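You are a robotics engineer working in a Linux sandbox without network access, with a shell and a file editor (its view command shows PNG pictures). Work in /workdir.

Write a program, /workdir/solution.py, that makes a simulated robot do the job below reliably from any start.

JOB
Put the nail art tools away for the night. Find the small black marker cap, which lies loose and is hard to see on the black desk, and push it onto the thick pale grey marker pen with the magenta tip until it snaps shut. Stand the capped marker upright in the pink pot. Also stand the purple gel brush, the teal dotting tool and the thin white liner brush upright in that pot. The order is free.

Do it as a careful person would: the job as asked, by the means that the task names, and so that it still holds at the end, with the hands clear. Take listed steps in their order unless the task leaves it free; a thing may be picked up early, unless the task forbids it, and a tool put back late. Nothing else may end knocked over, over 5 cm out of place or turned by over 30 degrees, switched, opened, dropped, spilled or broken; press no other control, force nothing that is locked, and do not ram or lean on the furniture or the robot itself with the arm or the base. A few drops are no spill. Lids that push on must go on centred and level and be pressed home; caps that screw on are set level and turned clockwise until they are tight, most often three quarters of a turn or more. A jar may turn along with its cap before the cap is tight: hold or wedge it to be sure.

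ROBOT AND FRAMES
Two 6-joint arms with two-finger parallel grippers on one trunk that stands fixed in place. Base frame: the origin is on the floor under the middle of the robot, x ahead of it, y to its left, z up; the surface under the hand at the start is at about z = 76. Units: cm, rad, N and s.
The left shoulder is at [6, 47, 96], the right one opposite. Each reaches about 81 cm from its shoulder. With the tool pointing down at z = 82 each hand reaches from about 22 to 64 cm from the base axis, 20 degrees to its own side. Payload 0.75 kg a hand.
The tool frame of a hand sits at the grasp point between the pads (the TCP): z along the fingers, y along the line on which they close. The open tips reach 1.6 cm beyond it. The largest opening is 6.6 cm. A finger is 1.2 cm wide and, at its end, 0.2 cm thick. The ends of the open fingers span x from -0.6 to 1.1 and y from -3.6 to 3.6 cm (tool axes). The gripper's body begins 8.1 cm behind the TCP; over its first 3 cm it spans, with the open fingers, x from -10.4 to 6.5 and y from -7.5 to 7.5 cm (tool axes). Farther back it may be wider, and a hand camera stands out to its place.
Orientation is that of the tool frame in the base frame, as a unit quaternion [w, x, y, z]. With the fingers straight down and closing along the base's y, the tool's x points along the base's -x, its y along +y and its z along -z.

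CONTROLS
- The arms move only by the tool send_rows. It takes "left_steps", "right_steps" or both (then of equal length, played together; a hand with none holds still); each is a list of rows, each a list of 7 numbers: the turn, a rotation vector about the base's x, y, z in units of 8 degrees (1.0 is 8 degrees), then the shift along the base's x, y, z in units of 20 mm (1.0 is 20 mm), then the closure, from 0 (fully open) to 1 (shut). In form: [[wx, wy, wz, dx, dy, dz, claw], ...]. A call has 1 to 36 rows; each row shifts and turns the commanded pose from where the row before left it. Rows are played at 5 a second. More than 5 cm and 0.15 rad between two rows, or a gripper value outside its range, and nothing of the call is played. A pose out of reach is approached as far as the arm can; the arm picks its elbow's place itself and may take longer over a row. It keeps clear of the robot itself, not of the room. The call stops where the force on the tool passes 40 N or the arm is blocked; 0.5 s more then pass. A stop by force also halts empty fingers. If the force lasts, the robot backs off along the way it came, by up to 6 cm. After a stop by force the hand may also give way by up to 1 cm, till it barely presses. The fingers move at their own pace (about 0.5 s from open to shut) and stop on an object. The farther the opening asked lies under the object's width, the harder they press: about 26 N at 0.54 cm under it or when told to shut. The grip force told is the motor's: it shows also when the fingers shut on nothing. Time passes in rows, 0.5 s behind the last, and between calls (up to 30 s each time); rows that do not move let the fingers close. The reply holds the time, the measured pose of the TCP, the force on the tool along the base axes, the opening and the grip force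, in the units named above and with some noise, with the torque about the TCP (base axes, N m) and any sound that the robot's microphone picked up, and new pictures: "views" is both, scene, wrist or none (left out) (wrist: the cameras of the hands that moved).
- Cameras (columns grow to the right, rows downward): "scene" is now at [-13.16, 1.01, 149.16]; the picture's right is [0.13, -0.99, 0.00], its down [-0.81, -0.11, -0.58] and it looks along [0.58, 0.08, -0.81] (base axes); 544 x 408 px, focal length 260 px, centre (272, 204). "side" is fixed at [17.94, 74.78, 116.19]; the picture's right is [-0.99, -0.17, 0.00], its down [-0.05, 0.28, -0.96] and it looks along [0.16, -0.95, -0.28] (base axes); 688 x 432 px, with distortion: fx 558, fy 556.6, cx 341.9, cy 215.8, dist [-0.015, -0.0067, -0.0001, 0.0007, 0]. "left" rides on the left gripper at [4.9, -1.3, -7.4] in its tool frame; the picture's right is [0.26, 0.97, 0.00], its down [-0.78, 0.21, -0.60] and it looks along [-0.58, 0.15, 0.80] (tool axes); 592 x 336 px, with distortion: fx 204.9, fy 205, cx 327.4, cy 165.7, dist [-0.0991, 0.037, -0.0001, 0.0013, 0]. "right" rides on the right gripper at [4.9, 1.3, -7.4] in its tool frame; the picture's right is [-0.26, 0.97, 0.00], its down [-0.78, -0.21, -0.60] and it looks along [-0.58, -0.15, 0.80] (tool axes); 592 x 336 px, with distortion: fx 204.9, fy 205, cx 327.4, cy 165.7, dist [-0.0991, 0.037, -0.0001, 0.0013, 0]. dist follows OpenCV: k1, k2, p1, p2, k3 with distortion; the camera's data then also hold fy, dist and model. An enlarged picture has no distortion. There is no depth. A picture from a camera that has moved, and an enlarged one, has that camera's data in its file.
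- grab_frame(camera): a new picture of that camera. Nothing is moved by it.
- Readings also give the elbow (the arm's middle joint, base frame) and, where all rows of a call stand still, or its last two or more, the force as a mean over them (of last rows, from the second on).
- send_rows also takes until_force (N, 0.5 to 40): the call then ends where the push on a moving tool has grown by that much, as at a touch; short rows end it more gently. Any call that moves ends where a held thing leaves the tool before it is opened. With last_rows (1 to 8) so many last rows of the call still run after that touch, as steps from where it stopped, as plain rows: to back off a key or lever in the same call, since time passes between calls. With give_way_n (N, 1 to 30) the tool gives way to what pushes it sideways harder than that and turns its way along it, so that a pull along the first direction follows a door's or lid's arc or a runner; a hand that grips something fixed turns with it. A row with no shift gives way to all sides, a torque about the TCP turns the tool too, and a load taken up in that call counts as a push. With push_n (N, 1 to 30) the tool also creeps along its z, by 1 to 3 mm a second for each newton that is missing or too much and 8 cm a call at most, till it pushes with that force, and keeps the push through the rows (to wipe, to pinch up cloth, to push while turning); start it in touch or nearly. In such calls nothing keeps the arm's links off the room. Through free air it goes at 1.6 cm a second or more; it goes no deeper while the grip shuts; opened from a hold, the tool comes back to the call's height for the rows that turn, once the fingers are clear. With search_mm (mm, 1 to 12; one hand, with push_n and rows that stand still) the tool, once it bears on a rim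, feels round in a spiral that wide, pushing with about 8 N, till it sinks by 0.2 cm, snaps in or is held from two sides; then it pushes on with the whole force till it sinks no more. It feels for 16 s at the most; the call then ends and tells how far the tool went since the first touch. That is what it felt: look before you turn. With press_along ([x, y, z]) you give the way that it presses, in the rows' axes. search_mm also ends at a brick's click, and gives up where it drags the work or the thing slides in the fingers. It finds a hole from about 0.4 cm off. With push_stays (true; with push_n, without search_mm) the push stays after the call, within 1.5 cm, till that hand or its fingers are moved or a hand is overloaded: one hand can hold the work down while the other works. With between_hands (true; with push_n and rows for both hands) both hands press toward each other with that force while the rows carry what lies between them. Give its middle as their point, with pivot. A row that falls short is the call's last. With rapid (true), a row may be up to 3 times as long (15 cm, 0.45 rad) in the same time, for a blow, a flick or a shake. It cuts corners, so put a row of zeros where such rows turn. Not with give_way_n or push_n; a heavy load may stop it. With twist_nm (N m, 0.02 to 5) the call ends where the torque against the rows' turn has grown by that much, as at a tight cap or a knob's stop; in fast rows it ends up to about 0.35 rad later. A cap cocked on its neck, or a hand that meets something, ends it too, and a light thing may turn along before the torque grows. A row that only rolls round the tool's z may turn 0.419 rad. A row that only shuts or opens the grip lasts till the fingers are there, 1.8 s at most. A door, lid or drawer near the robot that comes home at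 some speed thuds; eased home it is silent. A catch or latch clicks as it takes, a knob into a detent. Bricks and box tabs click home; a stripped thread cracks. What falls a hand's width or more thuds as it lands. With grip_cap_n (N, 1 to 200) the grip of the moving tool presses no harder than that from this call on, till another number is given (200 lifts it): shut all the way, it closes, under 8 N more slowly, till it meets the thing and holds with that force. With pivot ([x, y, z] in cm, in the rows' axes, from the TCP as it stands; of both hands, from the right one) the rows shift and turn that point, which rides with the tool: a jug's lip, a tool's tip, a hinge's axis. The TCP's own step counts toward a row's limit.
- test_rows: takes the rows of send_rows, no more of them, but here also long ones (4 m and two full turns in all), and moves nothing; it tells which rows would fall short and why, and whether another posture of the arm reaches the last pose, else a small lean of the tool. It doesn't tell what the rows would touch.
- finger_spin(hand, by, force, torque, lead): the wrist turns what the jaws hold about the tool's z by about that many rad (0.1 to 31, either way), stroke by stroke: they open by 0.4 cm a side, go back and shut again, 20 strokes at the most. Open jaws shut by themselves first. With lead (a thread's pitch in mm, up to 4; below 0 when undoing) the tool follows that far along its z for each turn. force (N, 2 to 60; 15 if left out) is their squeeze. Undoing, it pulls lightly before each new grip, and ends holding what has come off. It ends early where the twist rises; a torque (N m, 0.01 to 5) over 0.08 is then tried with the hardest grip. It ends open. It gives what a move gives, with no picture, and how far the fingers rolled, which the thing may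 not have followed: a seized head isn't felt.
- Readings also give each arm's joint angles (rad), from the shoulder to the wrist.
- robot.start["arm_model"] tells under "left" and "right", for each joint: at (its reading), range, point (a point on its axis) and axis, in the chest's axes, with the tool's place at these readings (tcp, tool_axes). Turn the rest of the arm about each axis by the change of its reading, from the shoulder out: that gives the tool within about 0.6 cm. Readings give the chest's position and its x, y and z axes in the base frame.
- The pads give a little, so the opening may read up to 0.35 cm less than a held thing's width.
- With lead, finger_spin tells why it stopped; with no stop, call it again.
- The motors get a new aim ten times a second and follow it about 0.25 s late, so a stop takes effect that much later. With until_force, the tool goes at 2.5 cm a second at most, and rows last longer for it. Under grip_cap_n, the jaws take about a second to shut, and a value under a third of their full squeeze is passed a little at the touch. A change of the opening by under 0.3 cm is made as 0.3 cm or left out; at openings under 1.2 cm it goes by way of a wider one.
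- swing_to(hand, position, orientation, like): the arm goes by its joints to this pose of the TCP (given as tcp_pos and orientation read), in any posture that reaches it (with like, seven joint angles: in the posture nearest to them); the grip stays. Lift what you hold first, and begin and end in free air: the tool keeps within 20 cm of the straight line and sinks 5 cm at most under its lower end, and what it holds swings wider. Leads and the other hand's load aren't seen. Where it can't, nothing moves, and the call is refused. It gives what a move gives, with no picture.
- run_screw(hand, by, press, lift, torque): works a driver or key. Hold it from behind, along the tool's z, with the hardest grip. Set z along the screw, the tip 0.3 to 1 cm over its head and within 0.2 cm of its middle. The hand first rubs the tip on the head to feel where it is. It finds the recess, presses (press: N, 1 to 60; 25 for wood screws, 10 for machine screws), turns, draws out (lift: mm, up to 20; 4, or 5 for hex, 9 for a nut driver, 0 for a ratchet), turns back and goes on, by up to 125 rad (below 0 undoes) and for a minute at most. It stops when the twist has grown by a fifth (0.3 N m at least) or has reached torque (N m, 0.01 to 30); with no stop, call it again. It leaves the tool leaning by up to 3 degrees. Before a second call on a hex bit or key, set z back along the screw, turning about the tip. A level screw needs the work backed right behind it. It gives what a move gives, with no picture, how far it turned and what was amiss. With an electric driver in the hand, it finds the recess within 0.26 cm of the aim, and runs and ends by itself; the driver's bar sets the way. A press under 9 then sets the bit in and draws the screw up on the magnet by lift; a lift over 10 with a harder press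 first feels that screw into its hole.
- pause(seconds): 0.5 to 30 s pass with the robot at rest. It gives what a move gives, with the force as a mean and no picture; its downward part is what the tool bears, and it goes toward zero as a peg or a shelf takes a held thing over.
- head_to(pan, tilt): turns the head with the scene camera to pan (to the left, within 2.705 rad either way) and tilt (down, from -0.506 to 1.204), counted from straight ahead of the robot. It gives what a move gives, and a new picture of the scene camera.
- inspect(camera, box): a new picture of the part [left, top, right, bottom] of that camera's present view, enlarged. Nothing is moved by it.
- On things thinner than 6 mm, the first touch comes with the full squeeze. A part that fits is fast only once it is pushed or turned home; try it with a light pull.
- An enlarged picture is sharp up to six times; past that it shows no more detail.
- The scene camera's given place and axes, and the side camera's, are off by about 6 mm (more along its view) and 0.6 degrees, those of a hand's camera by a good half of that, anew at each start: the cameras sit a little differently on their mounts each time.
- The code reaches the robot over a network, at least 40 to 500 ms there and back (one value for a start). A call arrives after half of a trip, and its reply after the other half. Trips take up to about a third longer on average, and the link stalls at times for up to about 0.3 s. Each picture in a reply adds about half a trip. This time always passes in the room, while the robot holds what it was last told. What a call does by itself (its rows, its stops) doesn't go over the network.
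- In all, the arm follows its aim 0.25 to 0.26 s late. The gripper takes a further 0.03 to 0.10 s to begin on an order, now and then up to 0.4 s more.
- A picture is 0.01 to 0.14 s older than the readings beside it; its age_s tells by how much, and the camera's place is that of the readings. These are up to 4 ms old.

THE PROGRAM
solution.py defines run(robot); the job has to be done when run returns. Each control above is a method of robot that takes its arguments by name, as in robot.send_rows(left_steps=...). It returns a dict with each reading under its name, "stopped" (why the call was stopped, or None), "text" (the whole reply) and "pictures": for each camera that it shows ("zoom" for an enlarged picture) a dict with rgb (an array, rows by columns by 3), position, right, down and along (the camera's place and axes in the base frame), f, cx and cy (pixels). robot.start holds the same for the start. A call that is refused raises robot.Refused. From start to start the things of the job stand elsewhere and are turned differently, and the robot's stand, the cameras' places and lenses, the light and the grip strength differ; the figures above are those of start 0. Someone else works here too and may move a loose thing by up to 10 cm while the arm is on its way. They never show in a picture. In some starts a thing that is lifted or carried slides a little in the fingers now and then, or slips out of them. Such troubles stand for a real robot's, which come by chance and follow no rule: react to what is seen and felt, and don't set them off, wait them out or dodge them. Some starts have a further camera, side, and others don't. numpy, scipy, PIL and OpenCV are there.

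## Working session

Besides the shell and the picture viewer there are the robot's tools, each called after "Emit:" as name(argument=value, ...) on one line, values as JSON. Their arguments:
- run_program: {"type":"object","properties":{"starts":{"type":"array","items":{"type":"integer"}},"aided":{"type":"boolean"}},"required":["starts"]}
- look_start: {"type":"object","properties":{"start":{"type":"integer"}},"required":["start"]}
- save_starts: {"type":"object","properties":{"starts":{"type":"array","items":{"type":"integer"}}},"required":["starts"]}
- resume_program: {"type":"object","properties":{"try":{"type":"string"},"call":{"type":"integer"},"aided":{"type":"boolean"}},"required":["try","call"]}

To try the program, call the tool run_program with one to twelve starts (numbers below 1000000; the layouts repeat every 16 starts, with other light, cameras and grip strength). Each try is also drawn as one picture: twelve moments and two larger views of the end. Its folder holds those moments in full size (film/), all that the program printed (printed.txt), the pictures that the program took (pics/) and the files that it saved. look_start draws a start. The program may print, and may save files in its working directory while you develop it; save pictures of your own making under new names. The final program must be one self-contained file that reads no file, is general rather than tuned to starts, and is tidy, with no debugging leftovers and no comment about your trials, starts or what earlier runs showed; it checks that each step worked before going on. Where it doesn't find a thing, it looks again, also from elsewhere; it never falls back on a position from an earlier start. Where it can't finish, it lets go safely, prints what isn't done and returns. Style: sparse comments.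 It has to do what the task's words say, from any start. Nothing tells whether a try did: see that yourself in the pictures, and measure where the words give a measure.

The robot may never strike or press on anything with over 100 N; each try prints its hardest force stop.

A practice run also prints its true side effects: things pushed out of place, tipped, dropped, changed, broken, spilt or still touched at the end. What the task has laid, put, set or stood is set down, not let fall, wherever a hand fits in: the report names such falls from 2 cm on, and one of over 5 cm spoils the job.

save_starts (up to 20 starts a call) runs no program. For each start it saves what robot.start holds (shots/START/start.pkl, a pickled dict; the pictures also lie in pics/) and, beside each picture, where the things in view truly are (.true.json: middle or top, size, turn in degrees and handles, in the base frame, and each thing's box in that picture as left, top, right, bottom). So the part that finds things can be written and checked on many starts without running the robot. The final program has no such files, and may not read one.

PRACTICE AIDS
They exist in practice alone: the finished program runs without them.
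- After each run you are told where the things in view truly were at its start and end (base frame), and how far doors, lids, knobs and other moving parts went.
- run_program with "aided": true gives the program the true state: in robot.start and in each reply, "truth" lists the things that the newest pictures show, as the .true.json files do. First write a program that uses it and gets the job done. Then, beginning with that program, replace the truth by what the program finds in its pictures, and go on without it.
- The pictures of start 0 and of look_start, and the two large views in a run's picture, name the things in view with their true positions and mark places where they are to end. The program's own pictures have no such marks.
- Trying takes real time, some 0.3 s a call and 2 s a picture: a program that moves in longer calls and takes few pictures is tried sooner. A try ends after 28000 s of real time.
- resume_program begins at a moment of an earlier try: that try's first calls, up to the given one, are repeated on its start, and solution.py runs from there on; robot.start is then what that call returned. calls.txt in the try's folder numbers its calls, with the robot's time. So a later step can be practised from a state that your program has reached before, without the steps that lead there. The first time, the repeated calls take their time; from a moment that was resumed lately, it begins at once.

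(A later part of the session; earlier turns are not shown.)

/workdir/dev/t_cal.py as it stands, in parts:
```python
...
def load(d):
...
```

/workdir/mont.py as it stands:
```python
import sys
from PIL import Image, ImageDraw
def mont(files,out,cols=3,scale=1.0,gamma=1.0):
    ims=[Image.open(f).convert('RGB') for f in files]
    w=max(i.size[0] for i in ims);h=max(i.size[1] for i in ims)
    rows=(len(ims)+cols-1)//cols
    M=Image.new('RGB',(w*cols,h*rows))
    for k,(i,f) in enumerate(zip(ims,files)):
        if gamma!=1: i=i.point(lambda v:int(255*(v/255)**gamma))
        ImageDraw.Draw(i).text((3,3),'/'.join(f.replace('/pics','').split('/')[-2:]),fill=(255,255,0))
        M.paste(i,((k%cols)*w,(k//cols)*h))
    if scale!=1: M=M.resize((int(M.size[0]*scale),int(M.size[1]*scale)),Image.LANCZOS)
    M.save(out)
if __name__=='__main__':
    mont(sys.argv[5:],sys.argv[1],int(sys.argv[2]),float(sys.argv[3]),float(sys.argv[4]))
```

```bash
cd /workdir && cat dev/p7_job.py dev/probe.py dev/debug.py build.sh
```

```text
# ---------------------------------------------------------------- the job

def pinch(thing, along, rotation, gap=0.0):
    """The tool's pose with the fingertips around a place on a thing and a gap above the desk."""
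    position = thing.at(along) - rotation @ (FINGERTIP - 0.25 * Z)
    lowest = (position + hand_shape(round(2 * thing.radius, 1))[:2] @ rotation.T)[..., 2].min()
    return position + Z * (DESK + gap - lowest), rotation


def side_grasp(thing, along, lean, tilt):
    """Across a lying thing, the fingers leaning towards its base and tilted about its axis."""
    down = turn(thing.axis * tilt) @ (-Z * np.cos(lean) - thing.axis * np.sin(lean))
    return pinch(thing, along, frame(down, thing.axis))


def top_grasp(thing, azimuth, lean):
    """Over a standing thing, the fingers leaning along an azimuth."""
    down = heading(azimuth) * np.sin(lean) - Z * np.cos(lean)
    return pinch(thing, 0.45, frame(down, -heading(azimuth)), 0.1)


def ranked(options):
    return sorted((option for option in options if np.isfinite(option[0])), key=lambda option: option[0])


def pose_cost(arm, poses, opening, beads, least=0.25):
    cost = max(arm.strain(arm.joints(pose)) for pose in poses)
    return cost + crowding(min(hand_gap(pose, opening, beads) for pose in poses), least) if np.isfinite(cost) else cost


AZIMUTHS = np.arange(36) * np.pi / 18


class Job(Scout):
    """Caps the marker and stands the tools in the pot."""

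    def grasps(self, arm, thing):
        """Ways for a hand to take a thing from the desk, as (cost, function that gives the pose), the best first."""
        if thing.is_rod:
            along, lean = (8.2, 0.44) if thing is self.marker else (9.2, 0.38)
            ways = [(8 * tilt ** 2, functools.partial(side_grasp, thing, along, lean, tilt)) for tilt in span(-0.3, 0.3, 0.05)]
        else:
            ways = [(2 * (lean - 0.2) ** 2, functools.partial(top_grasp, thing, azimuth, lean))
                    for azimuth in AZIMUTHS[::2] for lean in (0.1, 0.25, 0.4, 0.55)]
        beads, opening = self.obstacles(skip=[thing]), 2 * thing.radius + 1.4
        return ranked((cost + pose_cost(arm, [backed(way(), d) for d in (0, 2.5, 5, 8)], opening, beads), way) for cost, way in ways)

    def take(self, arm, thing, grasp):
        """Pick a thing up from the desk, looking at it twice on the way down."""
        planned = thing.at(thing.body / 2)
        self.grip(arm, FULL_OPENING)
        self.travel(arm, backed(grasp(), 8))
        view = self.look(arm, thing.at(np.array([0, thing.length])), 2.5)
        if not self.locate(thing, [view], planned[:2], 3) or norm(thing.at(thing.body / 2) - planned) > 2:
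            thing.state = 'lost'
            raise Trouble(f'the {thing.name} is not where it was')
        self.grip(arm, 2 * thing.radius + 1.4)
        self.slide(arm, backed(grasp(), 1.6 if thing.is_rod else 2.6), 0.15)
        view = self.look(arm, thing.at(np.array([0, thing.length])), 1.0)
        if not measure(thing, [view], 0.2):
            thing.state = 'lost'
            raise Trouble(f'the {thing.name} is not under the hand')
        self.slide(arm, shifted(grasp(), Z * 0.4), 0.08, pace=0.6)
        self.slide(arm, shifted(grasp(), Z * (-0.15 if thing.is_rod else 0)), pace=0.3)
        self.grip(arm, 0)
        if arm.opening < 2 * thing.radius - 0.45:
            raise Trouble(f'the fingers missed the {thing.name}')
        base, axis = hold_of(arm.pose(), thing.pose)
        arm.load, arm.hold, thing.state = thing, (base * [1, 0, 1], unit(axis * [1, 0, 1])), 'held'
        self.slide(arm, shifted(arm.pose(), Z * 5))

    def check_hold(self, arm):
        """Measure how a rod sits in the fingers."""
        rod, (position, rotation) = arm.load, arm.pose()
        views = [self.look(camera, rod.at(np.array([0, rod.length])), 2) for camera in (arm, self.head)]
        base, axis = arm.hold
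        along = (FINGERTIP - base) @ axis

        def family(x):
            across = np.cross(Y, axis)
            turned = unit(axis + across * x[..., 3:4] + Y * x[..., 4:5])
            middle = base + axis * (along + x[..., :1]) + across * x[..., 1:2] + Y * x[..., 2:3]
            return position + (middle - turned * along) @ rotation.T, turned @ rotation.T

        x, share = fit(rod, views, family, np.zeros(5), [0.5, 0.2, 0.1, 0.1, 0.03], (0.5, 0.25, 0.12, 0.07))
        if share > 0.4:
            rod.pose = family(x)
            arm.note_hold()

    def stands(self, arm, hold):
        """Poses in which a hand stands the marker on the desk, the best first."""
        beads, options = self.obstacles(skip=[self.marker]), []
        for foot in grid(span(30, 46, 4), span(-16, 16, 4), [DESK]):
            cost = crowding(bead_gap(self.marker.beads((foot, Z)), beads) - 1.5)
            for azimuth in AZIMUTHS if np.isfinite(cost) else ():
                pose = tool_pose(hold, (foot, Z), azimuth)
                options.append((cost + pose_cost(arm, [pose, shifted(pose, Z * 4)], 1.2, beads), pose))
        return ranked(options)

    def presses(self, arm, hold, seat, beads):
        """Poses in which a hand has the cap home on the marker, the best first."""
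        poses = [tool_pose(hold, seat, azimuth) for azimuth in AZIMUTHS]
        return ranked((pose_cost(arm, [shifted(pose, seat[1] * d) for d in (0, 5)], 2.4, beads), pose) for pose in poses)

    def plan_capping(self):
        """Which hand holds the marker, how and where, and how the other takes the cap."""
        plans, things = [], self.obstacles(skip=[self.marker, self.cap])
        for holder in self.arms:
            presser = self.other(holder)
            picks = self.grasps(presser, self.cap)[:6]
            for grasp_cost, grasp in self.grasps(holder, self.marker)[:1] if picks else ():
                hold = hold_of(grasp(), self.marker.pose)
                for stand_cost, stand in self.stands(holder, hold)[:40]:
                    beads = np.r_[things, holder.beads(stand, 1.2)]
                    seat = stand[0] + stand[1] @ hold[0] + Z * self.marker.body, Z
                    for pick_cost, pick in picks:
                        press = self.presses(presser, hold_of(pick(), self.cap.pose), seat, beads)
                        cost = pose_cost(presser, [backed(pick(), d) for d in (0, 4, 8)], 4, beads, 2) + press[0][0] if press else np.inf
                        plans.append((grasp_cost + stand_cost + pick_cost + cost, holder, grasp, stand, pick))
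        return ranked(plans)[0][1:]

    def cap_marker(self):
        holder, grasp, stand, pick = self.plan_capping()
        presser, marker, cap = self.other(holder), self.marker, self.cap
        foot = stand[0] + stand[1] @ hold_of(grasp(), marker.pose)[0]
        azimuth = bearing(stand[1][:, 2])
        self.take(holder, marker, grasp)
        self.travel(holder, tool_pose(holder.hold, (foot + Z * 3, Z), azimuth))
        self.check_hold(holder)
        self.slide(holder, tool_pose(holder.hold, (foot + Z * 0.5, Z), azimuth), 0.1)
        self.slide(holder, tool_pose(holder.hold, (foot - Z * 0.15, Z), azimuth), pace=0.3)
        self.check_hold(holder)
        self.take(presser, cap, pick)
        seat = marker.at(marker.body), marker.axis
        press = self.presses(presser, presser.hold, seat, self.obstacles(presser, [marker]))[0][1]
        self.travel(presser, shifted(press, marker.axis * 5))
        self.slide(presser, shifted(press, marker.axis * 2.3), 0.08)
        self.probe(holder, presser, press)


def run(robot):
    job = Job(robot)
    job.calibrate()
    job.find_cap()
    job.cap_marker()
def probe(s, holder, presser, press):
    m, c = s.marker, s.cap
    def shots():
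        for cam in (presser, holder, s.head):
            v = s.look(cam, m.at(np.array([9.5, 14.])), 1.2); draw(v, m, m.pose); draw(v, c, c.pose)
        say(off(m), '|', off(c))
    shots()
    s.slide(presser, shifted(press, m.axis * .7), .08, pace=.3); shots()
    for k in range(14):
        p, R = presser.forward(presser.aim)
        r = s.command(presser, [presser.inverse(p - m.axis * (.3 if k < 6 else .5), R)], pace=.2, rest=2)
        say(k, miss(presser, press), 'holder', holder.pose()[0], holder.force, 'lead', (presser.aim - presser.q) * 1e3, r[presser.name + '_torque'])
        if r['stopped'] or 'click' in r['text']: break
    say(r['text']); shots()
    s.grip(presser, 2.4); s.slide(presser, backed(presser.pose(), 6)); shots()
Job.probe = probe


# ================= development only
import pickle, time, traceback
np.set_printoptions(precision=2, suppress=True, linewidth=200)
NAMES = {'marker': 'marker pen', 'cap': 'marker cap', 'pot': 'brush pot'}
LOG, TRUTH, OUT = [], {}, open('dev.txt', 'w')
def say(*a):
    print(*a, file=OUT, flush=True)
class Spy:
    def __init__(s, robot):
        s.r, s.start, s.n, s.t, s.Refused = robot, robot.start, 0, 0, robot.Refused
        for t in robot.start.get('truth', []): TRUTH[t['name']] = t
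    def __getattr__(s, name):
        def f(**k):
            r = getattr(s.r, name)(**k); s.n += 1; s.t = r.get('time', s.t)
            for t in r.get('truth', []): TRUTH[t['name']] = t
            if r.get('stopped'): say('  STOP', s.n, r['stopped'])
            for l in r.get('text', '').split('\n'):
                if 'sound' in l.lower() or 'hear' in l.lower(): say('  SOUND', s.n, l)
            if s.n > 1500: raise SystemExit('too many calls')
            return r
        return f
def wrap(cls, name, after):
    f = getattr(cls, name)
    def g(self, *a, **k):
        n0 = self.robot.n; t0 = time.process_time()
        try: r = f(self, *a, **k)
        except Trouble as e:
            say(f'[{n0}-{self.robot.n}] {name} TROUBLE {e}'); raise
        text = after(self, r, *a, **k)
        if text is not None: say(f'[{n0}-{self.robot.n}] t{self.robot.t:.0f} cpu{time.process_time() - t0:.1f} {name}', text)
        return r
    setattr(cls, name, g)
def off(th):
    t = TRUTH.get(NAMES.get(th.name, th.name))
    return f"{th.name} {th.at(th.length / 2)} ax {th.axis}" + (f" d {th.at(th.length / 2) - t['centre']} tilt {t.get('tilt')}" if t else '')
def miss(arm, pose):
    p, R = arm.pose(); return f'{arm.name} dp {p - pose[0]} dr {norm(turn_between(R, pose[1])):.3f} q {arm.q} F {arm.force} w {arm.opening}'
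wrap(Rig, 'settle', lambda s, r, arm, pose, tol: f'{r} tol {tol} ' + miss(arm, pose))
wrap(Rig, 'slide', lambda s, r, arm, pose, tolerance=None, **k: None if tolerance else miss(arm, pose))
wrap(Rig, 'grip', lambda s, r, arm, o: f'{arm.name} {o} -> {arm.opening}' if o == 0 else None)
wrap(Scout, 'locate', lambda s, r, th, *a, **k: f'{r} ' + (off(th) if r else th.name))
wrap(Scout, 'calibrate', lambda s, r: '\n'.join([''] + [f'{a.name} {np.degrees(a.error[:6])} {a.error[6:9]} {a.error[11:14]}' for a in s.arms] + [off(t) for t in s.rods + [s.pot]]))
wrap(Scout, 'find_cap', lambda s, r: off(s.cap))
wrap(Job, 'take', lambda s, r, arm, th, g: f'{off(th)} hold {arm.hold}')
wrap(Job, 'check_hold', lambda s, r, arm: f'{off(arm.load)} hold {arm.hold}')
wrap(Job, 'plan_capping', lambda s, r: f'{r[0].name} {r[1].args[1:]} stand {r[2][0]} {r[2][1][:, 2]} pick {r[3].args[1:]}')
_drive = Rig.drive
SERVO = []
def drive(s, arm, path, **k):
    q, aim, play = arm.q, arm.aim, arm.play
    try: return _drive(s, arm, path, **k)
    finally:
        SERVO.append((s.robot.n, arm.name, q, aim, play, path[-1], len(path), arm.q, arm.aim, arm.force)); pickle.dump(SERVO, open('servo.pkl', 'wb'))
Rig.drive = drive
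_fit = fit
def fit(thing, views, family, start, spread, *a):
    x, share = _fit(thing, views, family, start, spread, *a)
    if len(x) != 5 or len(views) > 1:
        say(f'    fit {thing.name} share {share:.2f} dx {x - start}')
        for v in views[:2]: draw(v, thing, family(x))
    return x, share
def draw(v, thing, pose):
    im = (255 * (np.clip(v.rgb, 0, 255) / 255) ** .6).astype(np.uint8)[..., ::-1].copy(); e = Edges(v, thing, pose, .1)
    s, o, _ = outline(v, thing, pose)
    for p in v.project(pose[0] + np.outer(s, pose[1]) + o): cv2.circle(im, tuple(np.clip(p, -9, 999).astype(int).tolist()), 1, (0, 0, 255))
    for p, m in zip(e.pixels, e.misfit(pose)): cv2.circle(im, tuple(p.astype(int).tolist()), 1, (0, 255, 0) if abs(m) < 2.5 else (255, 128, 0))
    LOG.append(0); cv2.imwrite(f'fit_{len(LOG):03d}_{SPY.n}_{thing.name[:3]}_{v.camera.name}.jpg', im)
_run = run
def run(robot):
    global SPY
    SPY = Spy(robot)
    try: _run(SPY)
    except Exception: say(traceback.format_exc()); print('EXCEPTION')
    say('calls', SPY.n, 'time', SPY.t, 'cpu', time.process_time())
#!/bin/bash
cd /workdir; cat dev/p[0-9]_*.py > solution.py
for x in "$@"; do cat dev/$x.py >> solution.py; done
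python3 -m py_compile solution.py && wc -l solution.py
```

```bash
cd /workdir && cat dev/mock.py && ls runs && cat runs/008_start0/dev.txt | cut -c1-260
```

```text
"""Crude stand-in for the simulator: kinematics with dead bands and errors, flat-shaded pictures, sticky grasps."""
import sys,pickle,json,glob,runpy,os,numpy as np,cv2,types
G={};exec(''.join(open(f'/workdir/dev/{p}.py').read() for p in('p1_core','p2_vision','p3_arm')),G);globals().update({k:v for k,v in G.items() if k[0]!='_'})
COL=dict(white=(235,235,235),purple=(185,120,225),teal=(60,190,195),black=(22,22,22),pink=(215,170,185),magenta=(150,40,110),tan=(215,160,95),metal=(190,190,190))
NM={'marker':'marker pen','cap':'marker cap','pot':'brush pot'}
class Mock:
    class Refused(Exception): pass
    def __init__(s,n,trouble=0):
        s.rng=np.random.default_rng(n);s.start=st=pickle.load(open(f'/workdir/shots/{n%16}/start.pkl','rb'));th={}
        for f in glob.glob(f'/workdir/shots/{n%16}/pics/*.true.json'):
            for t in json.load(open(f))['things']: th[t['name']]=t
        s.T=make_things();s.t=0;s.trouble=trouble;s.moved=set();s.notes=[]
        for k,t in s.T.items():
            c=np.array(th[NM.get(k,k)]['centre']);t.state='loose'
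            t.pose=(c+X*t.length/2,-X) if t.is_rod else (c*[1,1,0]+Z*76,Z)
        s.A={h:Arm(h,st) for h in SIDES}
        for a in s.A.values(): a.error=a.SPREAD*s.rng.normal(size=17)*.6;a.cmd=a.forward(a.q);a.bias=s.rng.normal(size=6)*.004
        for p in st['pictures'].values(): p['rgb']=p['rgb']*0+60
        s.head=dict(st['pictures']['scene']);s.snapped=False
    def reply(s,stopped=None,sound=''):
        r=dict(stopped=stopped,text=sound,time=s.t,pictures={},truth=[dict(name=NM.get(k,k),centre=t.at(t.length/2),tilt=round(float(np.degrees(np.arccos(t.axis[2]))))) for k,t in s.T.items()])
        for h,a in s.A.items():
            p,R=a.forward(a.q);q=Rotation.from_matrix(R).as_quat()
            r.update({h+'_tcp_pos':p.round(2),h+'_orientation':np.r_[q[3],q[:3]].round(3),h+'_gripper_width':a.opening,h+'_contact_force':[0,0,0],h+'_torque':[0,0,0],h+'_grasp_force':0})
        return r
    def fall(s,t,shift=0):
        pot=s.T['pot']
        if t.is_rod and t.axis[2]>.7 and norm((t.base-pot.base)[:2])<2.6 and t.base[2]<82:
            if t.base[2]>78: s.notes.append('fell in '+t.name)
            t.base=t.base*[1,1,0]+Z*76.7;d=unit((t.at(7)-pot.base)*[1,1,0]);t.axis=unit(pot.base+d*(2.95-t.radius)+Z*7.5-t.base);t.state='potted';return
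        t.state='loose'
        if not t.is_rod and t.axis[2]>.95 and t.base[2]<76.6 and not shift: t.pose=t.standing(t.base[:2]);return
        b,m=bearing(t.axis),t.at(t.body/2)[:2]
        for _ in range(100):
            t.pose=t.lying(np.r_[m+s.rng.normal(size=2)*shift,b+s.rng.normal()*shift*.3])
            if not shift or s.free(t): break
            shift+=.05
    def free(s,t): return bead_gap(t.beads(),np.concatenate([o.beads() for o in s.T.values() if o is not t and o.state!='on']))>.3 and 24<t.at(t.body/2)[0]<60 and (t is s.T['pot'] or norm((t.at(t.body/2)-s.T['pot'].base)[:2])>3.5)
    def send_rows(s,**k):
        sound='';m,c=s.T['marker'],s.T['cap']
        for h,a in s.A.items():
            if h+'_steps' not in k: continue
            rows=np.array(k[h+'_steps']);assert 1<=len(rows)<=36
            for r in rows:
                assert norm(r[:3])*np.radians(8)<=.15 and norm(r[3:6])*2<=5 and 0<=r[6]<=1,r
                s.t+=.2;a.cmd=(a.cmd[0]+r[3:6]*2,turn(r[:3]*np.radians(8))@a.cmd[1]);q=a.inverse(*a.cmd)-a.bias;b=a.BAND*1.3
                new=np.clip(a.q,q-b,q+b);assert abs(new-a.q).max()<.7 and new[4]>.12 and abs(new[[3,5]]).max()<3.06,(new,a.q)
                a.q=new;low=a.parts()[:2,:,2].min()-76
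                if a.load: low=min(low,a.carried()[0][2]-(76.7 if norm((a.carried()[0]-s.T['pot'].base)[:2])<3 else 76))
                if a.load is c and m.state=='held' and norm((a.carried()[0]-m.at(10.1))[:2])<.4:
                    d=a.carried()[0][2]-m.at(10.1)[2];low=min(low,d)
                    if d<-1 and not s.snapped: s.snapped=True;sound='sound: a click'
                if low<0: a.q=a.joints(shifted(a.pose(),-Z*low))
                if a.load: a.load.pose=a.carried()
                if s.snapped and c.state!='held': c.pose=m.at(10.1),m.axis;c.state='on'
                want=6.6*(1-r[6]);tip=a.pose()[0]+a.pose()[1]@(FINGERTIP-.25*Z)
                if a.load and want>2*a.load.radius:
                    t,a.load=a.load,None
                    if t is c and s.snapped: t.state='on'
                    else: s.fall(t)
                elif not a.load and want<a.opening:
                    for t in s.T.values():
                        if t.state=='loose' and t.radius<2 and want<2*t.radius<a.opening and norm(t.beads()[:,:3]-tip).min()<.7:
                            b,ax=hold_of(a.pose(),t.pose);a.load,a.hold,t.state=t,(b*[1,0,1],unit(ax*[1,0,1])),'held'
                a.opening=2*a.load.radius-.2 if a.load else want
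                for t in s.T.values():
                    if t.state in('loose','potted'):
                        if hand_gap(a.pose(),a.opening,t.beads())<-.1 and headroom(a.parts()[10:].reshape(-1,3))>0: s.notes.append('hit '+t.name)
                        if a.load and bead_gap(a.load.beads(),t.beads())<-.15: s.notes.append(a.load.name+' hit '+t.name)
                    if s.trouble and t.state=='loose' and t.name not in s.moved and 4<norm(tip-t.at(t.body/2))<13 and s.rng.random()<.02 and not any(o.state=='potted' for o in s.T.values() if t is s.T['pot']):
                        s.moved.add(t.name);old=t.pose;s.notes.append('MOVED '+t.name)
                        for _ in range(100):
                            t.pose=old[0]+heading(s.rng.uniform(0,7))*s.rng.uniform(4,10),old[1]
                            if s.free(t) and min(hand_gap(b.pose(),b.opening,t.beads()) for b in s.A.values())>1: break
                if s.trouble and a.load and not(a.load is c and s.snapped) and a.load.at(a.load.body/2)[2]>79 and 'slip'+a.load.name not in s.moved and s.rng.random()<.004:
                    t,a.load=a.load,None;s.moved.add('slip'+t.name);s.notes.append('SLIP '+t.name);s.fall(t,2);a.opening=0
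                    return s.reply('the held thing left the tool')
        s.t+=.5
        return s.reply(None,sound)
    def pause(s,**k): return s.reply()
    def head_to(s,pan,tilt):
        al=heading(np.float64(pan))*np.cos(tilt)-Z*np.sin(tilt);r=-heading(np.float64(pan+np.pi/2));s.head.update(along=al,right=r,down=np.cross(al,r))
        return dict(s.reply(),pictures=dict(scene=s.head))
    def inspect(s,camera,box):
        if camera=='scene': L=s.head;told=camera_pose(L);eye,ax=told[0]+.3,told[1]
        else:
            a=s.A[camera];L=a.lens;eye,ax=a.placed(a.q);p,R=a.forward(a.q);told=p+R@a.mount[0],R@a.mount[1]
        H,W=L['rgb'].shape[:2];assert 0<=box[0]<box[2]<=W and 0<=box[1]<box[3]<=H,box
        z=W/(box[2]-box[0]);f=L['f']*z;c=(np.array([L['cx'],L['cy']])-box[:2])*z;P=[]
        ring=lambda ax_:heading(np.arange(16)*np.pi/8)@frame(ax_,[.3,.5,.1]).T
        for t in s.T.values():
            if t.name=='pot':
                w=ring(Z)
                for i in range(16):
                    for k in range(5): P.append((np.array([t.base+w[j]*(3.05+.05*l)+Z*1.5*l for j in(i-1,i) for l in(k,k+1)]),'pink'))
                continue
            seg=[(x,np.interp(x,*t.profile.T),t.colour) for x in sorted({*t.profile[:,0],*np.arange(0,t.body,1.5)})]
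            if t is s.T['marker']: seg+=[] if s.snapped else [(10.1,.46,'magenta'),(10.8,.46,'magenta'),(11.4,.11,'magenta'),(11.8,.05,'magenta')]
            elif t.is_rod: seg+=[(10.5,.3,'metal'),(13.2,.16,'metal'),(t.length,.12,t.tip or 'metal')]
            w=ring(t.axis)
            P+=[(np.r_[t.at(a[0])+w*a[1],t.at(b[0])+w*b[1]],b[2]) for a,b in zip(seg,seg[1:]) if b[0]>a[0]]
        for h,a in s.A.items(): P+=[(p,'black') for p in a.parts()[:10 if h==camera else None]]
        im=np.full((H*2,W*2,3),55,np.uint8)
        for p,col in sorted(P,key=lambda p:-norm(p[0].mean(0)-eye)):
            l=(p-eye)@ax
            if l[:,2].min()>.8: cv2.fillConvexPoly(im,cv2.convexHull((((c+f*l[:,:2]/l[:,2:])*2-.5)*16).astype(np.int32)),COL[col],shift=4)
        im=cv2.resize(im,(W,H),interpolation=cv2.INTER_AREA)
        return dict(truth=s.reply()['truth'],pictures=dict(zoom=dict(rgb=im,position=told[0],right=told[1][:,0],down=told[1][:,1],along=told[1][:,2],f=f,cx=c[0],cy=c[1])))
if __name__=='__main__':
    for n in sys.argv[2:]:
        d=f'/tmp/mock{n}';os.system(f'rm -rf {d}');os.makedirs(d);os.chdir(d);m=Mock(int(n),int(sys.argv[1]));runpy.run_path('/workdir/solution.py')['run'](m)
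        print(n,'OK' if m.snapped and all(t.state=='potted' for t in m.T.values() if t.is_rod) else 'FAIL',round(m.t),list(dict.fromkeys(m.notes)),flush=True)
002_start0
003_start0
003_start5
003_start6
004_start2
004_start6
005_start1
005_start10
005_start11
005_start12
005_start13
005_start14
005_start15
005_start3
005_start4
005_start7
005_start8
005_start9
006_start11
006_start12
006_start3
006_start8
006_start9
007_start0
007_start3
008_start0
008_start11
    fit pot share 0.81 dx [0.04 0.05]
[4-4] t6 cpu0.1 locate True pot [53.75  3.02 79.75] ax [0. 0. 1.] d [ 1.15  0.82 -0.05] tilt 0
    fit marker share 0.84 dx [0.04 0.05 0.02]
[4-4] t6 cpu0.4 locate True marker [40.52  5.89 76.58] ax [-1. -0.  0.] d [ 1.42  0.89 -0.02] tilt 90
    fit gel brush share 0.68 dx [-0.23 -0.05 -0.02]
[4-4] t6 cpu0.2 locate True gel brush [32.08 13.98 76.4 ] ax [-1.    0.02  0.  ] d [1.18 0.98 0.  ] tilt 90
    fit dotting tool share 0.78 dx [-0.38 -0.04  0.02]
[4-4] t6 cpu0.1 locate True dotting tool [31.89 -8.29 76.4 ] ax [-1.   -0.01  0.  ] d [1.19 0.71 0.  ] tilt 90
    fit liner brush share 0.93 dx [ 0.38 -0.    0.01]
[4-4] t6 cpu0.3 locate True liner brush [47.51 18.09 76.4 ] ax [-1. -0.  0.] d [1.81 1.09 0.  ] tilt 90
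    fit pot share 0.65 dx [0.12 0.06]
[34-34] t97 cpu0.8 locate True pot [52.3   2.4  79.75] ax [0. 0. 1.] d [-0.3   0.2  -0.05] tilt 0
[0-34] t97 cpu10.1 calibrate 
left [ 0.36 -0.29  0.34 -1.64 -0.49  0.06] [-0.25 -0.04 -0.08] [ 0.07  0.1  -0.14]
right [ 1.04 -0.83  0.54 -2.67 -0.45  1.3 ] [0.06 0.31 0.1 ] [-0.1  -0.15  0.02]
marker [38.9   5.22 76.58] ax [-1. -0.  0.] d [-0.2   0.22 -0.02] tilt 90
gel brush [30.78 13.19 76.4 ] ax [-1. -0.  0.] d [-0.12  0.19  0.  ] tilt 90
dotting tool [30.65 -8.72 76.4 ] ax [-1.  0.  0.] d [-0.05  0.28  0.  ] tilt 90
liner brush [45.51 17.18 76.4 ] ax [-1.  0.  0.] d [-0.19  0.18  0.  ] tilt 90
pot [52.3   2.4  79.75] ax [0. 0. 1.] d [-0.3   0.2  -0.05] tilt 0
[34-38] t97 cpu2.9 find_cap cap [44.77 -7.62 77.1 ] ax [0. 0. 1.] d [-0.23  0.38  0.  ] tilt 0
[38-38] t97 cpu5.3 plan_capping left (8.2, 0.44, np.float64(0.0)) stand [30.22  5.22 84.45] [-0.16 -0.89 -0.43] pick (np.float64(0.0), 0.4)
[40-42] t116 cpu0.0 settle True tol 0.5 left dp [ 0.03 -0.04  0.18] dr 0.004 q [ 1.14  0.52  1.59 -0.48  0.91  1.45] F [-0.4  1.2 -8.3] w 6.6
    fit marker share 0.94 dx [-0.58 -0.02  0.  ]
[43-43] t116 cpu0.2 locate True marker [38.92  5.2  76.58] ax [-1. -0.  0.] d [-0.18  0.2  -0.02] tilt 90
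[45-46] t122 cpu0.0 settle True tol 0.15 left dp [ 0.08  0.07 -0.07] dr 0.008 q [ 1.09  0.67  1.55 -0.53  0.8   1.47] F [-8.6 15.8  4. ] w 2.6
    fit marker share 0.94 dx [ 0.01 -0.02  0.  ]
[48-56] t134 cpu0.0 settle True tol 0.08 left dp [ 0.01 -0.17 -0.02] dr 0.007 q [ 1.08  0.7   1.54 -0.54  0.77  1.48] F [  7.9 -14.1  -5.9] w 2.6
[56-57] t136 cpu0.0 slide left dp [ 0.15 -0.11  0.53] dr 0.010 q [ 1.08  0.7   1.54 -0.55  0.77  1.49] F [-1.4 -0.3  4.4] w 2.6
[57-58] t138 cpu0.0 grip left 0 -> 1.1
[58-59] t140 cpu0.0 slide left dp [-0.09  0.22 -0.53] dr 0.018 q [ 1.07  0.61  1.52 -0.48  0.87  1.39] F [ 0.5 -0.2 -8.5] w 1.1
[38-59] t140 cpu0.3 take marker [38.82  5.34 81.02] ax [-1.   -0.    0.01] d [-0.18  0.24  0.02] tilt 90 hold (array([-6.78,  0.  ,  5.02]), array([ 0.9 ,  0.  , -0.43]))
[60-61] t147 cpu0.0 settle True tol 0.5 left dp [-0.05  0.   -0.14] dr 0.007 q [0.7  0.47 2.04 1.75 0.91 0.7 ] F [ 1.4 -2.2  4.7] w 1.1
    fit marker share 0.62 dx [-0.16 -0.2   0.01 -0.01  0.01]
[61-63] t147 cpu0.2 check_hold marker [29.93  3.83 84.6 ] ax [-0.01 -0.01  1.  ] d [-0.07  0.13 -0.2 ] tilt 1 hold (array([-6.86, -0.04,  5.22]), array([ 0.9 ,  0.01, -0.43]))
[64-72] t159 cpu0.0 settle True tol 0.1 left dp [ 0.03 -0.06  0.15] dr 0.011 q [0.69 0.53 2.04 1.8  0.94 0.61] F [-3.1  1.6 -6.7] w 1.1
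[72-73] t162 cpu0.0 slide left dp [ 0.18 -0.    0.22] dr 0.007 q [0.69 0.54 2.04 1.81 0.93 0.61] F [-8.   7.1  5. ] w 1.1
    fit marker share 0.61 dx [ 0.04 -0.    0.03  0.01 -0.01]
[73-75] t162 cpu0.2 check_hold marker [30.15  3.99 82.01] ax [0. 0. 1.] d [-0.15  0.09 -0.09] tilt 1 hold (array([-6.79,  0.05,  5.26]), array([ 0.9 , -0.  , -0.43]))
[77-78] t169 cpu0.0 settle True tol 0.5 right dp [-0.03 -0.1  -0.48] dr 0.014 q [ 0.94  0.59  1.47 -0.37  0.89  1.16] F [-3.2 -4.6 -6.9] w 6.6
    fit cap share 0.91 dx [ 0.1 -0. ]
[79-79] t169 cpu0.1 locate True cap [44.76 -7.76 77.1 ] ax [0. 0. 1.] d [-0.24  0.24  0.  ] tilt 0
[81-82] t175 cpu0.0 settle True tol 0.15 right dp [ 0.06 -0.02  0.04] dr 0.003 q [ 0.9   0.7   1.44 -0.4   0.8   1.18] F [ -9.4 -10.2   3.6] w 2.6
    fit cap share 0.89 dx [-0.01  0.04]
[84-92] t187 cpu0.0 settle True tol 0.08 right dp [-0.08 -0.25 -0.22] dr 0.011 q [ 0.88  0.76  1.41 -0.4   0.78  1.17] F [-1.5 -1.  -4.3] w 2.6
[92-93] t189 cpu0.0 slide right dp [0.23 0.37 0.56] dr 0.015 q [ 0.89  0.76  1.4  -0.42  0.76  1.19] F [ -8.5 -11.2   5.3] w 2.6
[93-94] t191 cpu0.0 grip right 0 -> 1.0
[94-95] t193 cpu0.0 slide right dp [-0.35 -0.19 -1.12] dr 0.030 q [ 0.89  0.69  1.38 -0.38  0.87  1.13] F [  0.6  -1.2 -10.2] w 1.0
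[75-95] t193 cpu0.2 take cap [44.39 -7.45 80.99] ax [0.02 0.01 1.  ] d [-0.31  0.15 -0.01] tilt 1 hold (array([ 1.11, -0.  ,  2.24]), array([-0.4 ,  0.  , -0.92]))
[96-97] t198 cpu0.0 settle True tol 0.5 right dp [0.   0.03 0.08] dr 0.003 q [ 1.06  0.5   1.32  0.2   0.93 -0.41] F [12.6 20.2  0.6] w 1.0
[98-106] t210 cpu0.0 settle True tol 0.08 right dp [0.02 0.08 0.01] dr 0.005 q [ 1.06  0.53  1.37  0.22  0.85 -0.43] F [1.9 3.4 5.6] w 1.0
marker [30.32  3.9  81.79] ax [0. 0. 1.] d [-0.08  0.1  -0.11] tilt 1 | cap [30.34  4.02 89.43] ax [ 0. -0.  1.] d [-0.16 -0.08  0.03] tilt 0
[110-115] t219 cpu0.0 settle True tol 0.08 right dp [-0.06 -0.02  0.02] dr 0.008 q [ 1.06  0.55  1.4   0.22  0.81 -0.43] F [ 2.8  9.8 21.7] w 1.0
marker [30.19  3.87 81.77] ax [0. 0. 1.] d [-0.11  0.07 -0.13] tilt 1 | cap [30.25  3.92 87.84] ax [ 0.01 -0.    1.  ] d [-0.15 -0.18 -0.26] tilt 22
0 right dp [-0.12 -0.19  0.34] dr 0.012 q [ 1.06  0.55  1.4   0.22  0.81 -0.42] F [ 2.7  4.9 23.7] w 1.02 holder [30.54  5.64 84.26] [-1.4  1.1  1.6] lead [  5.94  56.18  22.72 -33.86  -1.76  19.6 ] [0.04, 0.15, 0.04]
  SOUND 120 heard: snap
1 right dp [-0.12 -0.24 -0.33] dr 0.018 q [ 1.06  0.56  1.4   0.22  0.81 -0.42] F [ 5.5  9.3 24.5] w 1.0 holder [30.55  5.65 84.26] [-0.9  0.4  2.5] lead [  5.8   49.89  22.59 -31.65  -2.34  17.61] [-0.27, 0.09, 0.13]
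2 right dp [-0.1  -0.23 -0.33] dr 0.016 q [ 1.06  0.56  1.4   0.22  0.8  -0.43] F [ 2.5  4.7 26.1] w 1.0 holder [30.57  5.67 84.25] [-1.3  0.7  2.9] lead [  5.85  54.61  24.48 -30.01  -7.34  17.46] [-0.31, 0.07, 0.08]
3 right dp [-0.03 -0.19 -0.32] dr 0.012 q [ 1.06  0.56  1.4   0.22  0.8  -0.43] F [ 3.2  6.2 29.3] w 1.0 holder [30.62  5.7  84.27] [-1.3  1.   2.3] lead [  7.14  59.48  26.23 -31.24  -9.68  20.14] [-0.31, 0.0, 0.12]
4 right dp [ 0.04 -0.17 -0.33] dr 0.007 q [ 1.06  0.56  1.41  0.22  0.79 -0.44] F [ 5.1  9.  31.5] w 1.0 holder [30.67  5.74 84.27] [-0.5  1.3  3.2] lead [  8.46  64.71  26.26 -32.79 -10.69  23.3 ] [-0.34, 0.04, 0.15]
5 right dp [ 0.08 -0.12 -0.36] dr 0.004 q [ 1.06  0.56  1.41  0.22  0.78 -0.44] F [ 4.   4.  32.7] w 1.0 holder [30.72  5.78 84.24] [0.1 2.3 2.7] lead [  8.78  70.32  24.54 -32.94  -8.44  23.82] [-0.42, 0.09, 0.14]
6 right dp [ 0.11 -0.04 -0.48] dr 0.009 q [ 1.06  0.56  1.41  0.23  0.77 -0.44] F [ 1.5  1.9 34. ] w 1.0 holder [30.77  5.81 84.24] [0.1 4.7 2.1] lead [  8.61  77.22  24.01 -32.77  -7.98  23.11] [-0.39, 0.07, 0.12]
7 right dp [ 0.22  0.02 -0.53] dr 0.017 q [ 1.06  0.56  1.42  0.23  0.76 -0.45] F [ 0.4 -0.7 38.4] w 1.0 holder [30.87  5.87 84.24] [-0.6  4.4  2.8] lead [ 10.33  85.85  22.91 -34.83  -6.82  24.3 ] [-0.45, 0.14, 0.12]
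  STOP 127 stopped in row 4 (right hand): the force on the tool passed its limit at 40 N (the readings are from after the stop); the commanded pose is now the measured one
8 right dp [ 0.3   0.09 -0.47] dr 0.024 q [ 1.06  0.56  1.42  0.23  0.75 -0.44] F [-0.3  0.2  0.3] w 1.0 holder [30.93  5.91 84.27] [ 2.2 -0.8  0.7] lead [0. 0. 0. 0. 0. 0.] [0.11, -0.19, -0.06]
time: 233.7
left_tcp_pos: [31.79, 5.75, 84.86]
left_orientation: [-0.414, -0.554, 0.629, -0.355]
left_contact_force: [2.2, -0.8, 0.7]
left_mean force: [0.44, 6.49, 3.51]
left_torque: [0.26, -0.07, -0.04]
left_gripper_width: 1.1
left_grasp_force: 25.9
left_joint angles: [0.686, 0.552, 0.0, 2.035, 1.808, 0.935, 0.607]
left_elbow: [22.08, 33.78, 118.4]
right_tcp_pos: [31.03, 3.83, 88.16]
right_orientation: [0.162, -0.615, 0.757, 0.151]
right_contact_force: [-0.3, 0.2, 0.3]
right_mean force: [-0.13, -2.7, 39.34]
right_torque: [0.11, -0.19, -0.06]
right_gripper_width: 1.0
right_grasp_force: 26.2
right_joint angles: [1.058, 0.564, 0.0, 1.419, 0.234, 0.756, -0.445]
right_elbow: [16.29, -28.59, 118.21]
right joints allow a turn about the tool's z of: [3.491, -2.618]
chest position: [-0.01, -0.0, 96.01]
chest axes: [[1.0, 0.0, 0.0001], [0.0, 1.0, 0.0], [-0.0001, 0.0, 1.0]]
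head pan, tilt: [0.0, 0.932]
stops so far: 1, the hardest at 40 N
stopped in row 4 (right hand): the force on the tool passed its limit at 40 N (the readings are from after the stop); the commanded pose is now the measured one
marker [30.59  4.13 81.79] ax [0.01 0.   1.  ] d [-0.11  0.13 -0.11] tilt 2 | cap [30.62  4.05 86.65] ax [-0.   -0.02  1.  ] d [-0.18 -0.05 -0.65] tilt 1
[131-132] t239 cpu0.0 slide right dp [-0.05  0.14 -0.7 ] dr 0.013 q [ 1.04  0.44  1.46  0.21  0.85 -0.43] F [ 9.4 18.5 -3.1] w 2.4
marker [30.58  4.13 81.79] ax [0. 0. 1.] d [-0.12  0.13 -0.11] tilt 2 | cap [30.19  1.65 91.41] ax [-0.01 -0.    1.  ] d [-0.61 -2.45  4.11] tilt 2
calls 135 time 239.3 cpu 21.237628454
```

```bash
cd /workdir && cat runs/008_start11/dev.txt | cut -c1-260; ls runs/008_start0; cat runs/008_start0/calls.txt | tail -30 | cut -c1-250
```

```text
    fit pot share 0.74 dx [ 0.1  -0.04]
[4-4] t7 cpu0.1 locate True pot [ 41.71 -11.07  79.75] ax [0. 0. 1.] d [-0.69  0.83 -0.05] tilt 0
    fit marker share 0.94 dx [-0.16  0.01  0.01]
[4-4] t7 cpu0.4 locate True marker [38.75 -4.19 76.58] ax [-1.   -0.01  0.  ] d [-0.35  0.81 -0.02] tilt 90
    fit gel brush share 0.93 dx [-0.08 -0.01 -0.  ]
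[4-4] t7 cpu0.2 locate True gel brush [30.54  3.77 76.4 ] ax [-1. -0.  0.] d [-0.36  0.77  0.  ] tilt 90
    fit dotting tool share 0.93 dx [-0.24 -0.02  0.01]
[4-4] t7 cpu0.2 locate True dotting tool [ 30.53 -18.31  76.4 ] ax [-1.   -0.02  0.  ] d [-0.17  0.69  0.  ] tilt 90
    fit liner brush share 0.93 dx [ 0.27 -0.   -0.01]
[4-4] t7 cpu0.3 locate True liner brush [45.37  7.9  76.4 ] ax [-1.   -0.01  0.  ] d [-0.33  0.9   0.  ] tilt 90
[35-35] t100 cpu0.7 locate False pot
[0-35] t100 cpu9.3 calibrate 
left [-0.39  0.75 -0.2  -0.01 -0.88  1.48] [-0.49  0.08 -0.03] [-0.22 -0.17  0.11]
right [ 0.68  0.11  0.01 -1.94 -1.21 -1.62] [-0.22  0.28 -0.16] [0.05 0.11 0.32]
marker [39.06 -4.81 76.58] ax [-1.   -0.01  0.  ] d [-0.04  0.19 -0.02] tilt 90
gel brush [30.96  3.16 76.4 ] ax [-1. -0.  0.] d [0.06 0.16 0.  ] tilt 90
dotting tool [ 30.86 -18.73  76.4 ] ax [-1. -0.  0.] d [0.16 0.27 0.  ] tilt 90
liner brush [45.63  7.16 76.4 ] ax [-1. -0.  0.] d [-0.07  0.16  0.  ] tilt 90
pot [ 41.71 -11.07  79.75] ax [0. 0. 1.] d [-0.69  0.83 -0.05] tilt 0
[35-39] t100 cpu3.0 find_cap cap [36.37 -3.76 76.61] ax [-1.   -0.06  0.  ] d [-8.63 14.24 -0.49] tilt 0
Traceback (most recent call last):
  File "solution.py", line 1209, in run
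    try: _run(SPY)
         ~~~~^^^^^
  File "solution.py", line 1135, in run
    job.cap_marker()
    ~~~~~~~~~~~~~~^^
  File "solution.py", line 1113, in cap_marker
    holder, grasp, stand, pick = self.plan_capping()
                                 ~~~~~~~~~~~~~~~~~^^
  File "solution.py", line 1163, in g
    try: r = f(self, *a, **k)
             ~^^^^^^^^^^^^^^^
  File "solution.py", line 1110, in plan_capping
    return ranked(plans)[0][1:]
           ~~~~~~~~~~~~~^^^
IndexError: list index out of range

calls 39 time 100.2 cpu 12.961956457
calls.txt
dev.txt
film
film.png
fit_001_4_pot_scene.jpg
fit_002_4_mar_scene.jpg
fit_003_4_gel_scene.jpg
fit_004_4_dot_scene.jpg
fit_005_4_lin_scene.jpg
fit_006_34_pot_scene.jpg
fit_007_34_pot_left.jpg
fit_008_43_mar_left.jpg
fit_009_47_mar_left.jpg
fit_010_63_mar_left.jpg
fit_011_63_mar_scene.jpg
fit_012_75_mar_left.jpg
fit_013_75_mar_scene.jpg
fit_014_79_cap_right.jpg
fit_015_83_cap_right.jpg
fit_016_107_mar_right.jpg
fit_017_107_cap_right.jpg
fit_018_108_mar_left.jpg
fit_019_108_cap_left.jpg
fit_020_109_mar_scene.jpg
fit_021_109_cap_scene.jpg
fit_022_116_mar_right.jpg
fit_023_116_cap_right.jpg
fit_024_117_mar_left.jpg
fit_025_117_cap_left.jpg
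fit_026_118_mar_scene.jpg
fit_027_118_cap_scene.jpg
fit_028_128_mar_right.jpg
fit_029_128_cap_right.jpg
fit_030_129_mar_left.jpg
fit_031_129_cap_left.jpg
fit_032_130_mar_scene.jpg
fit_033_130_cap_scene.jpg
fit_034_133_mar_right.jpg
fit_035_133_cap_right.jpg
fit_036_134_mar_left.jpg
fit_037_134_cap_left.jpg
fit_038_135_mar_scene.jpg
fit_039_135_cap_scene.jpg
pics
printed.txt
servo.pkl
solution.py
106 209.5 s send_rows
107 209.8 s inspect
108 210.2 s inspect
109 210.7 s inspect
110 213.2 s send_rows
111 214.3 s send_rows
112 215.5 s send_rows
113 216.7 s send_rows
114 217.8 s send_rows
115 219.1 s send_rows
116 219.3 s inspect
117 219.9 s inspect
118 220.4 s inspect
119 221.9 s send_rows
120 223.4 s send_rows
121 224.8 s send_rows
122 226.2 s send_rows
123 227.5 s send_rows
124 229.0 s send_rows
125 230.6 s send_rows
126 232.2 s send_rows
127 233.7 s send_rows
128 233.9 s inspect
129 234.4 s inspect
130 234.9 s inspect
131 236.9 s send_rows
132 239.3 s send_rows
133 239.5 s inspect
134 240.0 s inspect
135 240.5 s inspect
```

```bash
cd /workdir && df -h . | tail -1; du -sh runs; ls runs/008_start0/pics | head -8; cat runs/008_start0/pics/004*.json; python3 - <<'E'
import pickle,numpy as np
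np.set_printoptions(precision=1,suppress=True,linewidth=220)
S=pickle.load(open('runs/008_start0/servo.pkl','rb'))
for n,h,q,aim,play,t,l,q2,aim2,F in S:
    if h=='left': print(n,l,'moved',np.clip((q2-q)*1e3,-99,99),'lead',(aim2-q2)*1e3)
E
```

```text
/dev/vda        252G  1.9G   80G   3% /
418M	runs
000_left.json
000_left.png
000_right.json
000_right.png
000_scene.json
000_scene.png
000_side.json
000_side.png
{"position": [-12.97, -0.0, 149.3], "right": [0.0003, -1.0, 0.0], "down": [-0.8023, -0.0002, -0.5969], "along": [0.5969, 0.0002, -0.8023], "f": 260.3, "cx": 272.0, "cy": 204.0, "age_s": 0.04}1 1 moved [-99.  -99.   99.    8.2 -88.6 -99. ] lead [  1.7 -10.   15.8  -8.1 -17.8   8.8]
5 1 moved [-99.   99.  -99.   99.   98.2  99. ] lead [ -8.7   4.5  11.7  31.2 -16.2 -19.5]
7 1 moved [ 99. -99.  99. -99. -99. -99.] lead [ -13.3  -12.7   19.6   92.2  -17.1 -100. ]
9 1 moved [-99.  99.  99.  99.  99. -99.] lead [-11.3  41.3   3.7  39.9  42.6 -58.8]
11 1 moved [ 99.  -42.5 -99.  -99.   99.  -99. ] lead [  7.2 -18.  -16.6 -11.1   4.9   5.9]
13 1 moved [ 99. -99.  99. -99. -99. -99.] lead [   9.8   -5.2   21.7 -106.7  -13.9  109.8]
15 1 moved [ 99.  99. -99.  99.  99. -99.] lead [  2.  -12.8  24.9  -4.9 -37.8  17.7]
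17 1 moved [-99. -99.  99.  99. -99. -99.] lead [ -4.5 -31.5  24.3  38.9 -44.2 -39.6]
19 1 moved [-16.7 -99.   99.  -99.   99.   99. ] lead [  7.9 -10.7  14.2  -9.6  -8.8   9.2]
40 1 moved [ 99.  99. -99. -99. -99.  99.] lead [  1.1  20.2 -29.5   5.4   6.2   3.3]
41 1 moved [ -7.5  -0.5 -22.7  13.2  29.1   0.4] lead [ -6.8 -15.7 -35.9  14.2  16.8 -11.3]
42 1 moved [ -3.6 -10.6  -9.3   7.3   2.8 -10.3] lead [ -5.1 -18.6 -32.9   7.7  14.7  -7.7]
45 5 moved [-52.5  99.   -9.1 -58.6 -99.   38.5] lead [ -4.7  26.2 -40.9   6.9  13.9  -6.7]
46 1 moved [ -0.6  20.2 -19.3   7.5  23.9 -16.9] lead [ -3.3  22.5 -36.2  13.7  17.5  -9. ]
48 1 moved [ -8.   30.2 -15.7 -14.6 -20.1  19.3] lead [ -6.7  19.1 -32.2  12.2   4.  -11.6]
49 1 moved [ -5.5   0.1   0.6  15.7  -9.2 -22.6] lead [ -4.6 -12.4 -19.   11.    9.7 -11.6]
50 1 moved [  0.8  -0.5   8.1 -12.2   5.    9.7] lead [  2.8 -20.9 -21.7   5.9  20.4  -1.4]
51 1 moved [ 2.7 -8.5  1.8  4.4  0.3  4.4] lead [  2.5 -20.9 -38.3  12.3  20.7  -5.6]
52 1 moved [  0.2   0.5 -11.8  -8.    5.5  -3.6] lead [ -5.2  12.2 -35.   10.8  15.6 -16.2]
53 1 moved [ -2.1   0.2   9.6  -0.8 -19.2   2.3] lead [ -5.9  22.7 -29.4  26.1  19.6 -19.1]
54 1 moved [-1.7  7.3  0.4 15.9 17.6 -7. ] lead [ -3.8  26.  -44.2  19.   26.  -15.1]
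55 1 moved [  3.1   0.6 -13.4  -6.3   1.    2.9] lead [  1.2  -5.  -37.6   8.7  11.5  -3.9]
56 1 moved [ 0.4 -0.5  5.4 -4.9 -7.8  8.5] lead [ -0.2 -13.  -24.5  11.3  12.7 -11.3]
57 1 moved [-1.6  0.3  0.8 -6.8 -1.7  5.8] lead [ -6.   18.2 -22.1  13.9   7.8 -15.1]
59 4 moved [ -2.4 -87.2 -17.9  66.5  99.  -92. ] lead [ -3.3 -20.2 -30.5  12.7  12.2 -13.6]
60 3 moved [-99.  -99.   99.   99.   24.5 -99. ] lead [ -7.9  36.  -17.2   9.2  34.2 -22.1]
61 1 moved [ -3.6  30.6   3.2  -4.9  20.4 -15.1] lead [ -8.8  33.7 -17.    2.7  35.7 -15.5]
64 2 moved [ -4.   62.8   1.7  58.4  21.3 -64.4] lead [-11.8  35.9 -17.1   5.5  36.7 -24.6]
65 1 moved [ -3.3   6.    2.4   1.7   7.5 -18.9] lead [-11.3  32.2 -19.5  -9.3  30.2 -14.7]
66 1 moved [ -1.4   0.7  -1.4 -18.7 -15.2  23.5] lead [ -9.5  -0.3 -30.5   1.   28.9 -18.4]
67 1 moved [  3.6  -9.3  -2.9  11.2  10.4 -18.2] lead [ -5.3  -1.  -28.6   9.8  37.2 -23.9]
68 1 moved [-2.  -0.2 -1.3  5.2 -1.6  9.8] lead [-11.1  32.1 -15.4   5.3  27.1 -19.1]
69 1 moved [ -1.2   7.6   5.2  -6.5  -0.3 -16.6] lead [ -9.8  35.1 -15.5  -0.7  27.4 -17.8]
70 1 moved [ 0.2 -0.6 -0.6 -3.2 -3.2 26.8] lead [ -2.6   5.2 -26.9  12.5  30.8 -23.2]
71 1 moved [  3.7  -2.3  -1.6  14.3   5.5 -22.5] lead [ -5.2   0.1 -28.7   5.   38.8 -26.1]
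72 1 moved [-2.8 -0.3 -1.5 -7.3  2.1 -2.1] lead [ -9.7   0.8 -27.   -4.7  24.7  -6.9]
73 1 moved [-0.7 12.7 -2.   6.5 -7.5 -5.5] lead [ -8.6  35.7 -25.4   7.3  31.6 -20.6]
```

```bash
cd /workdir && R=runs/008_start0; python3 mont.py v/m.png 3 0.75 1 $R/fit_016* $R/fit_018* $R/fit_020* $R/fit_023* $R/fit_025* $R/fit_027* $R/fit_034* $R/fit_036* $R/fit_038*
```

```text
(no output)
```

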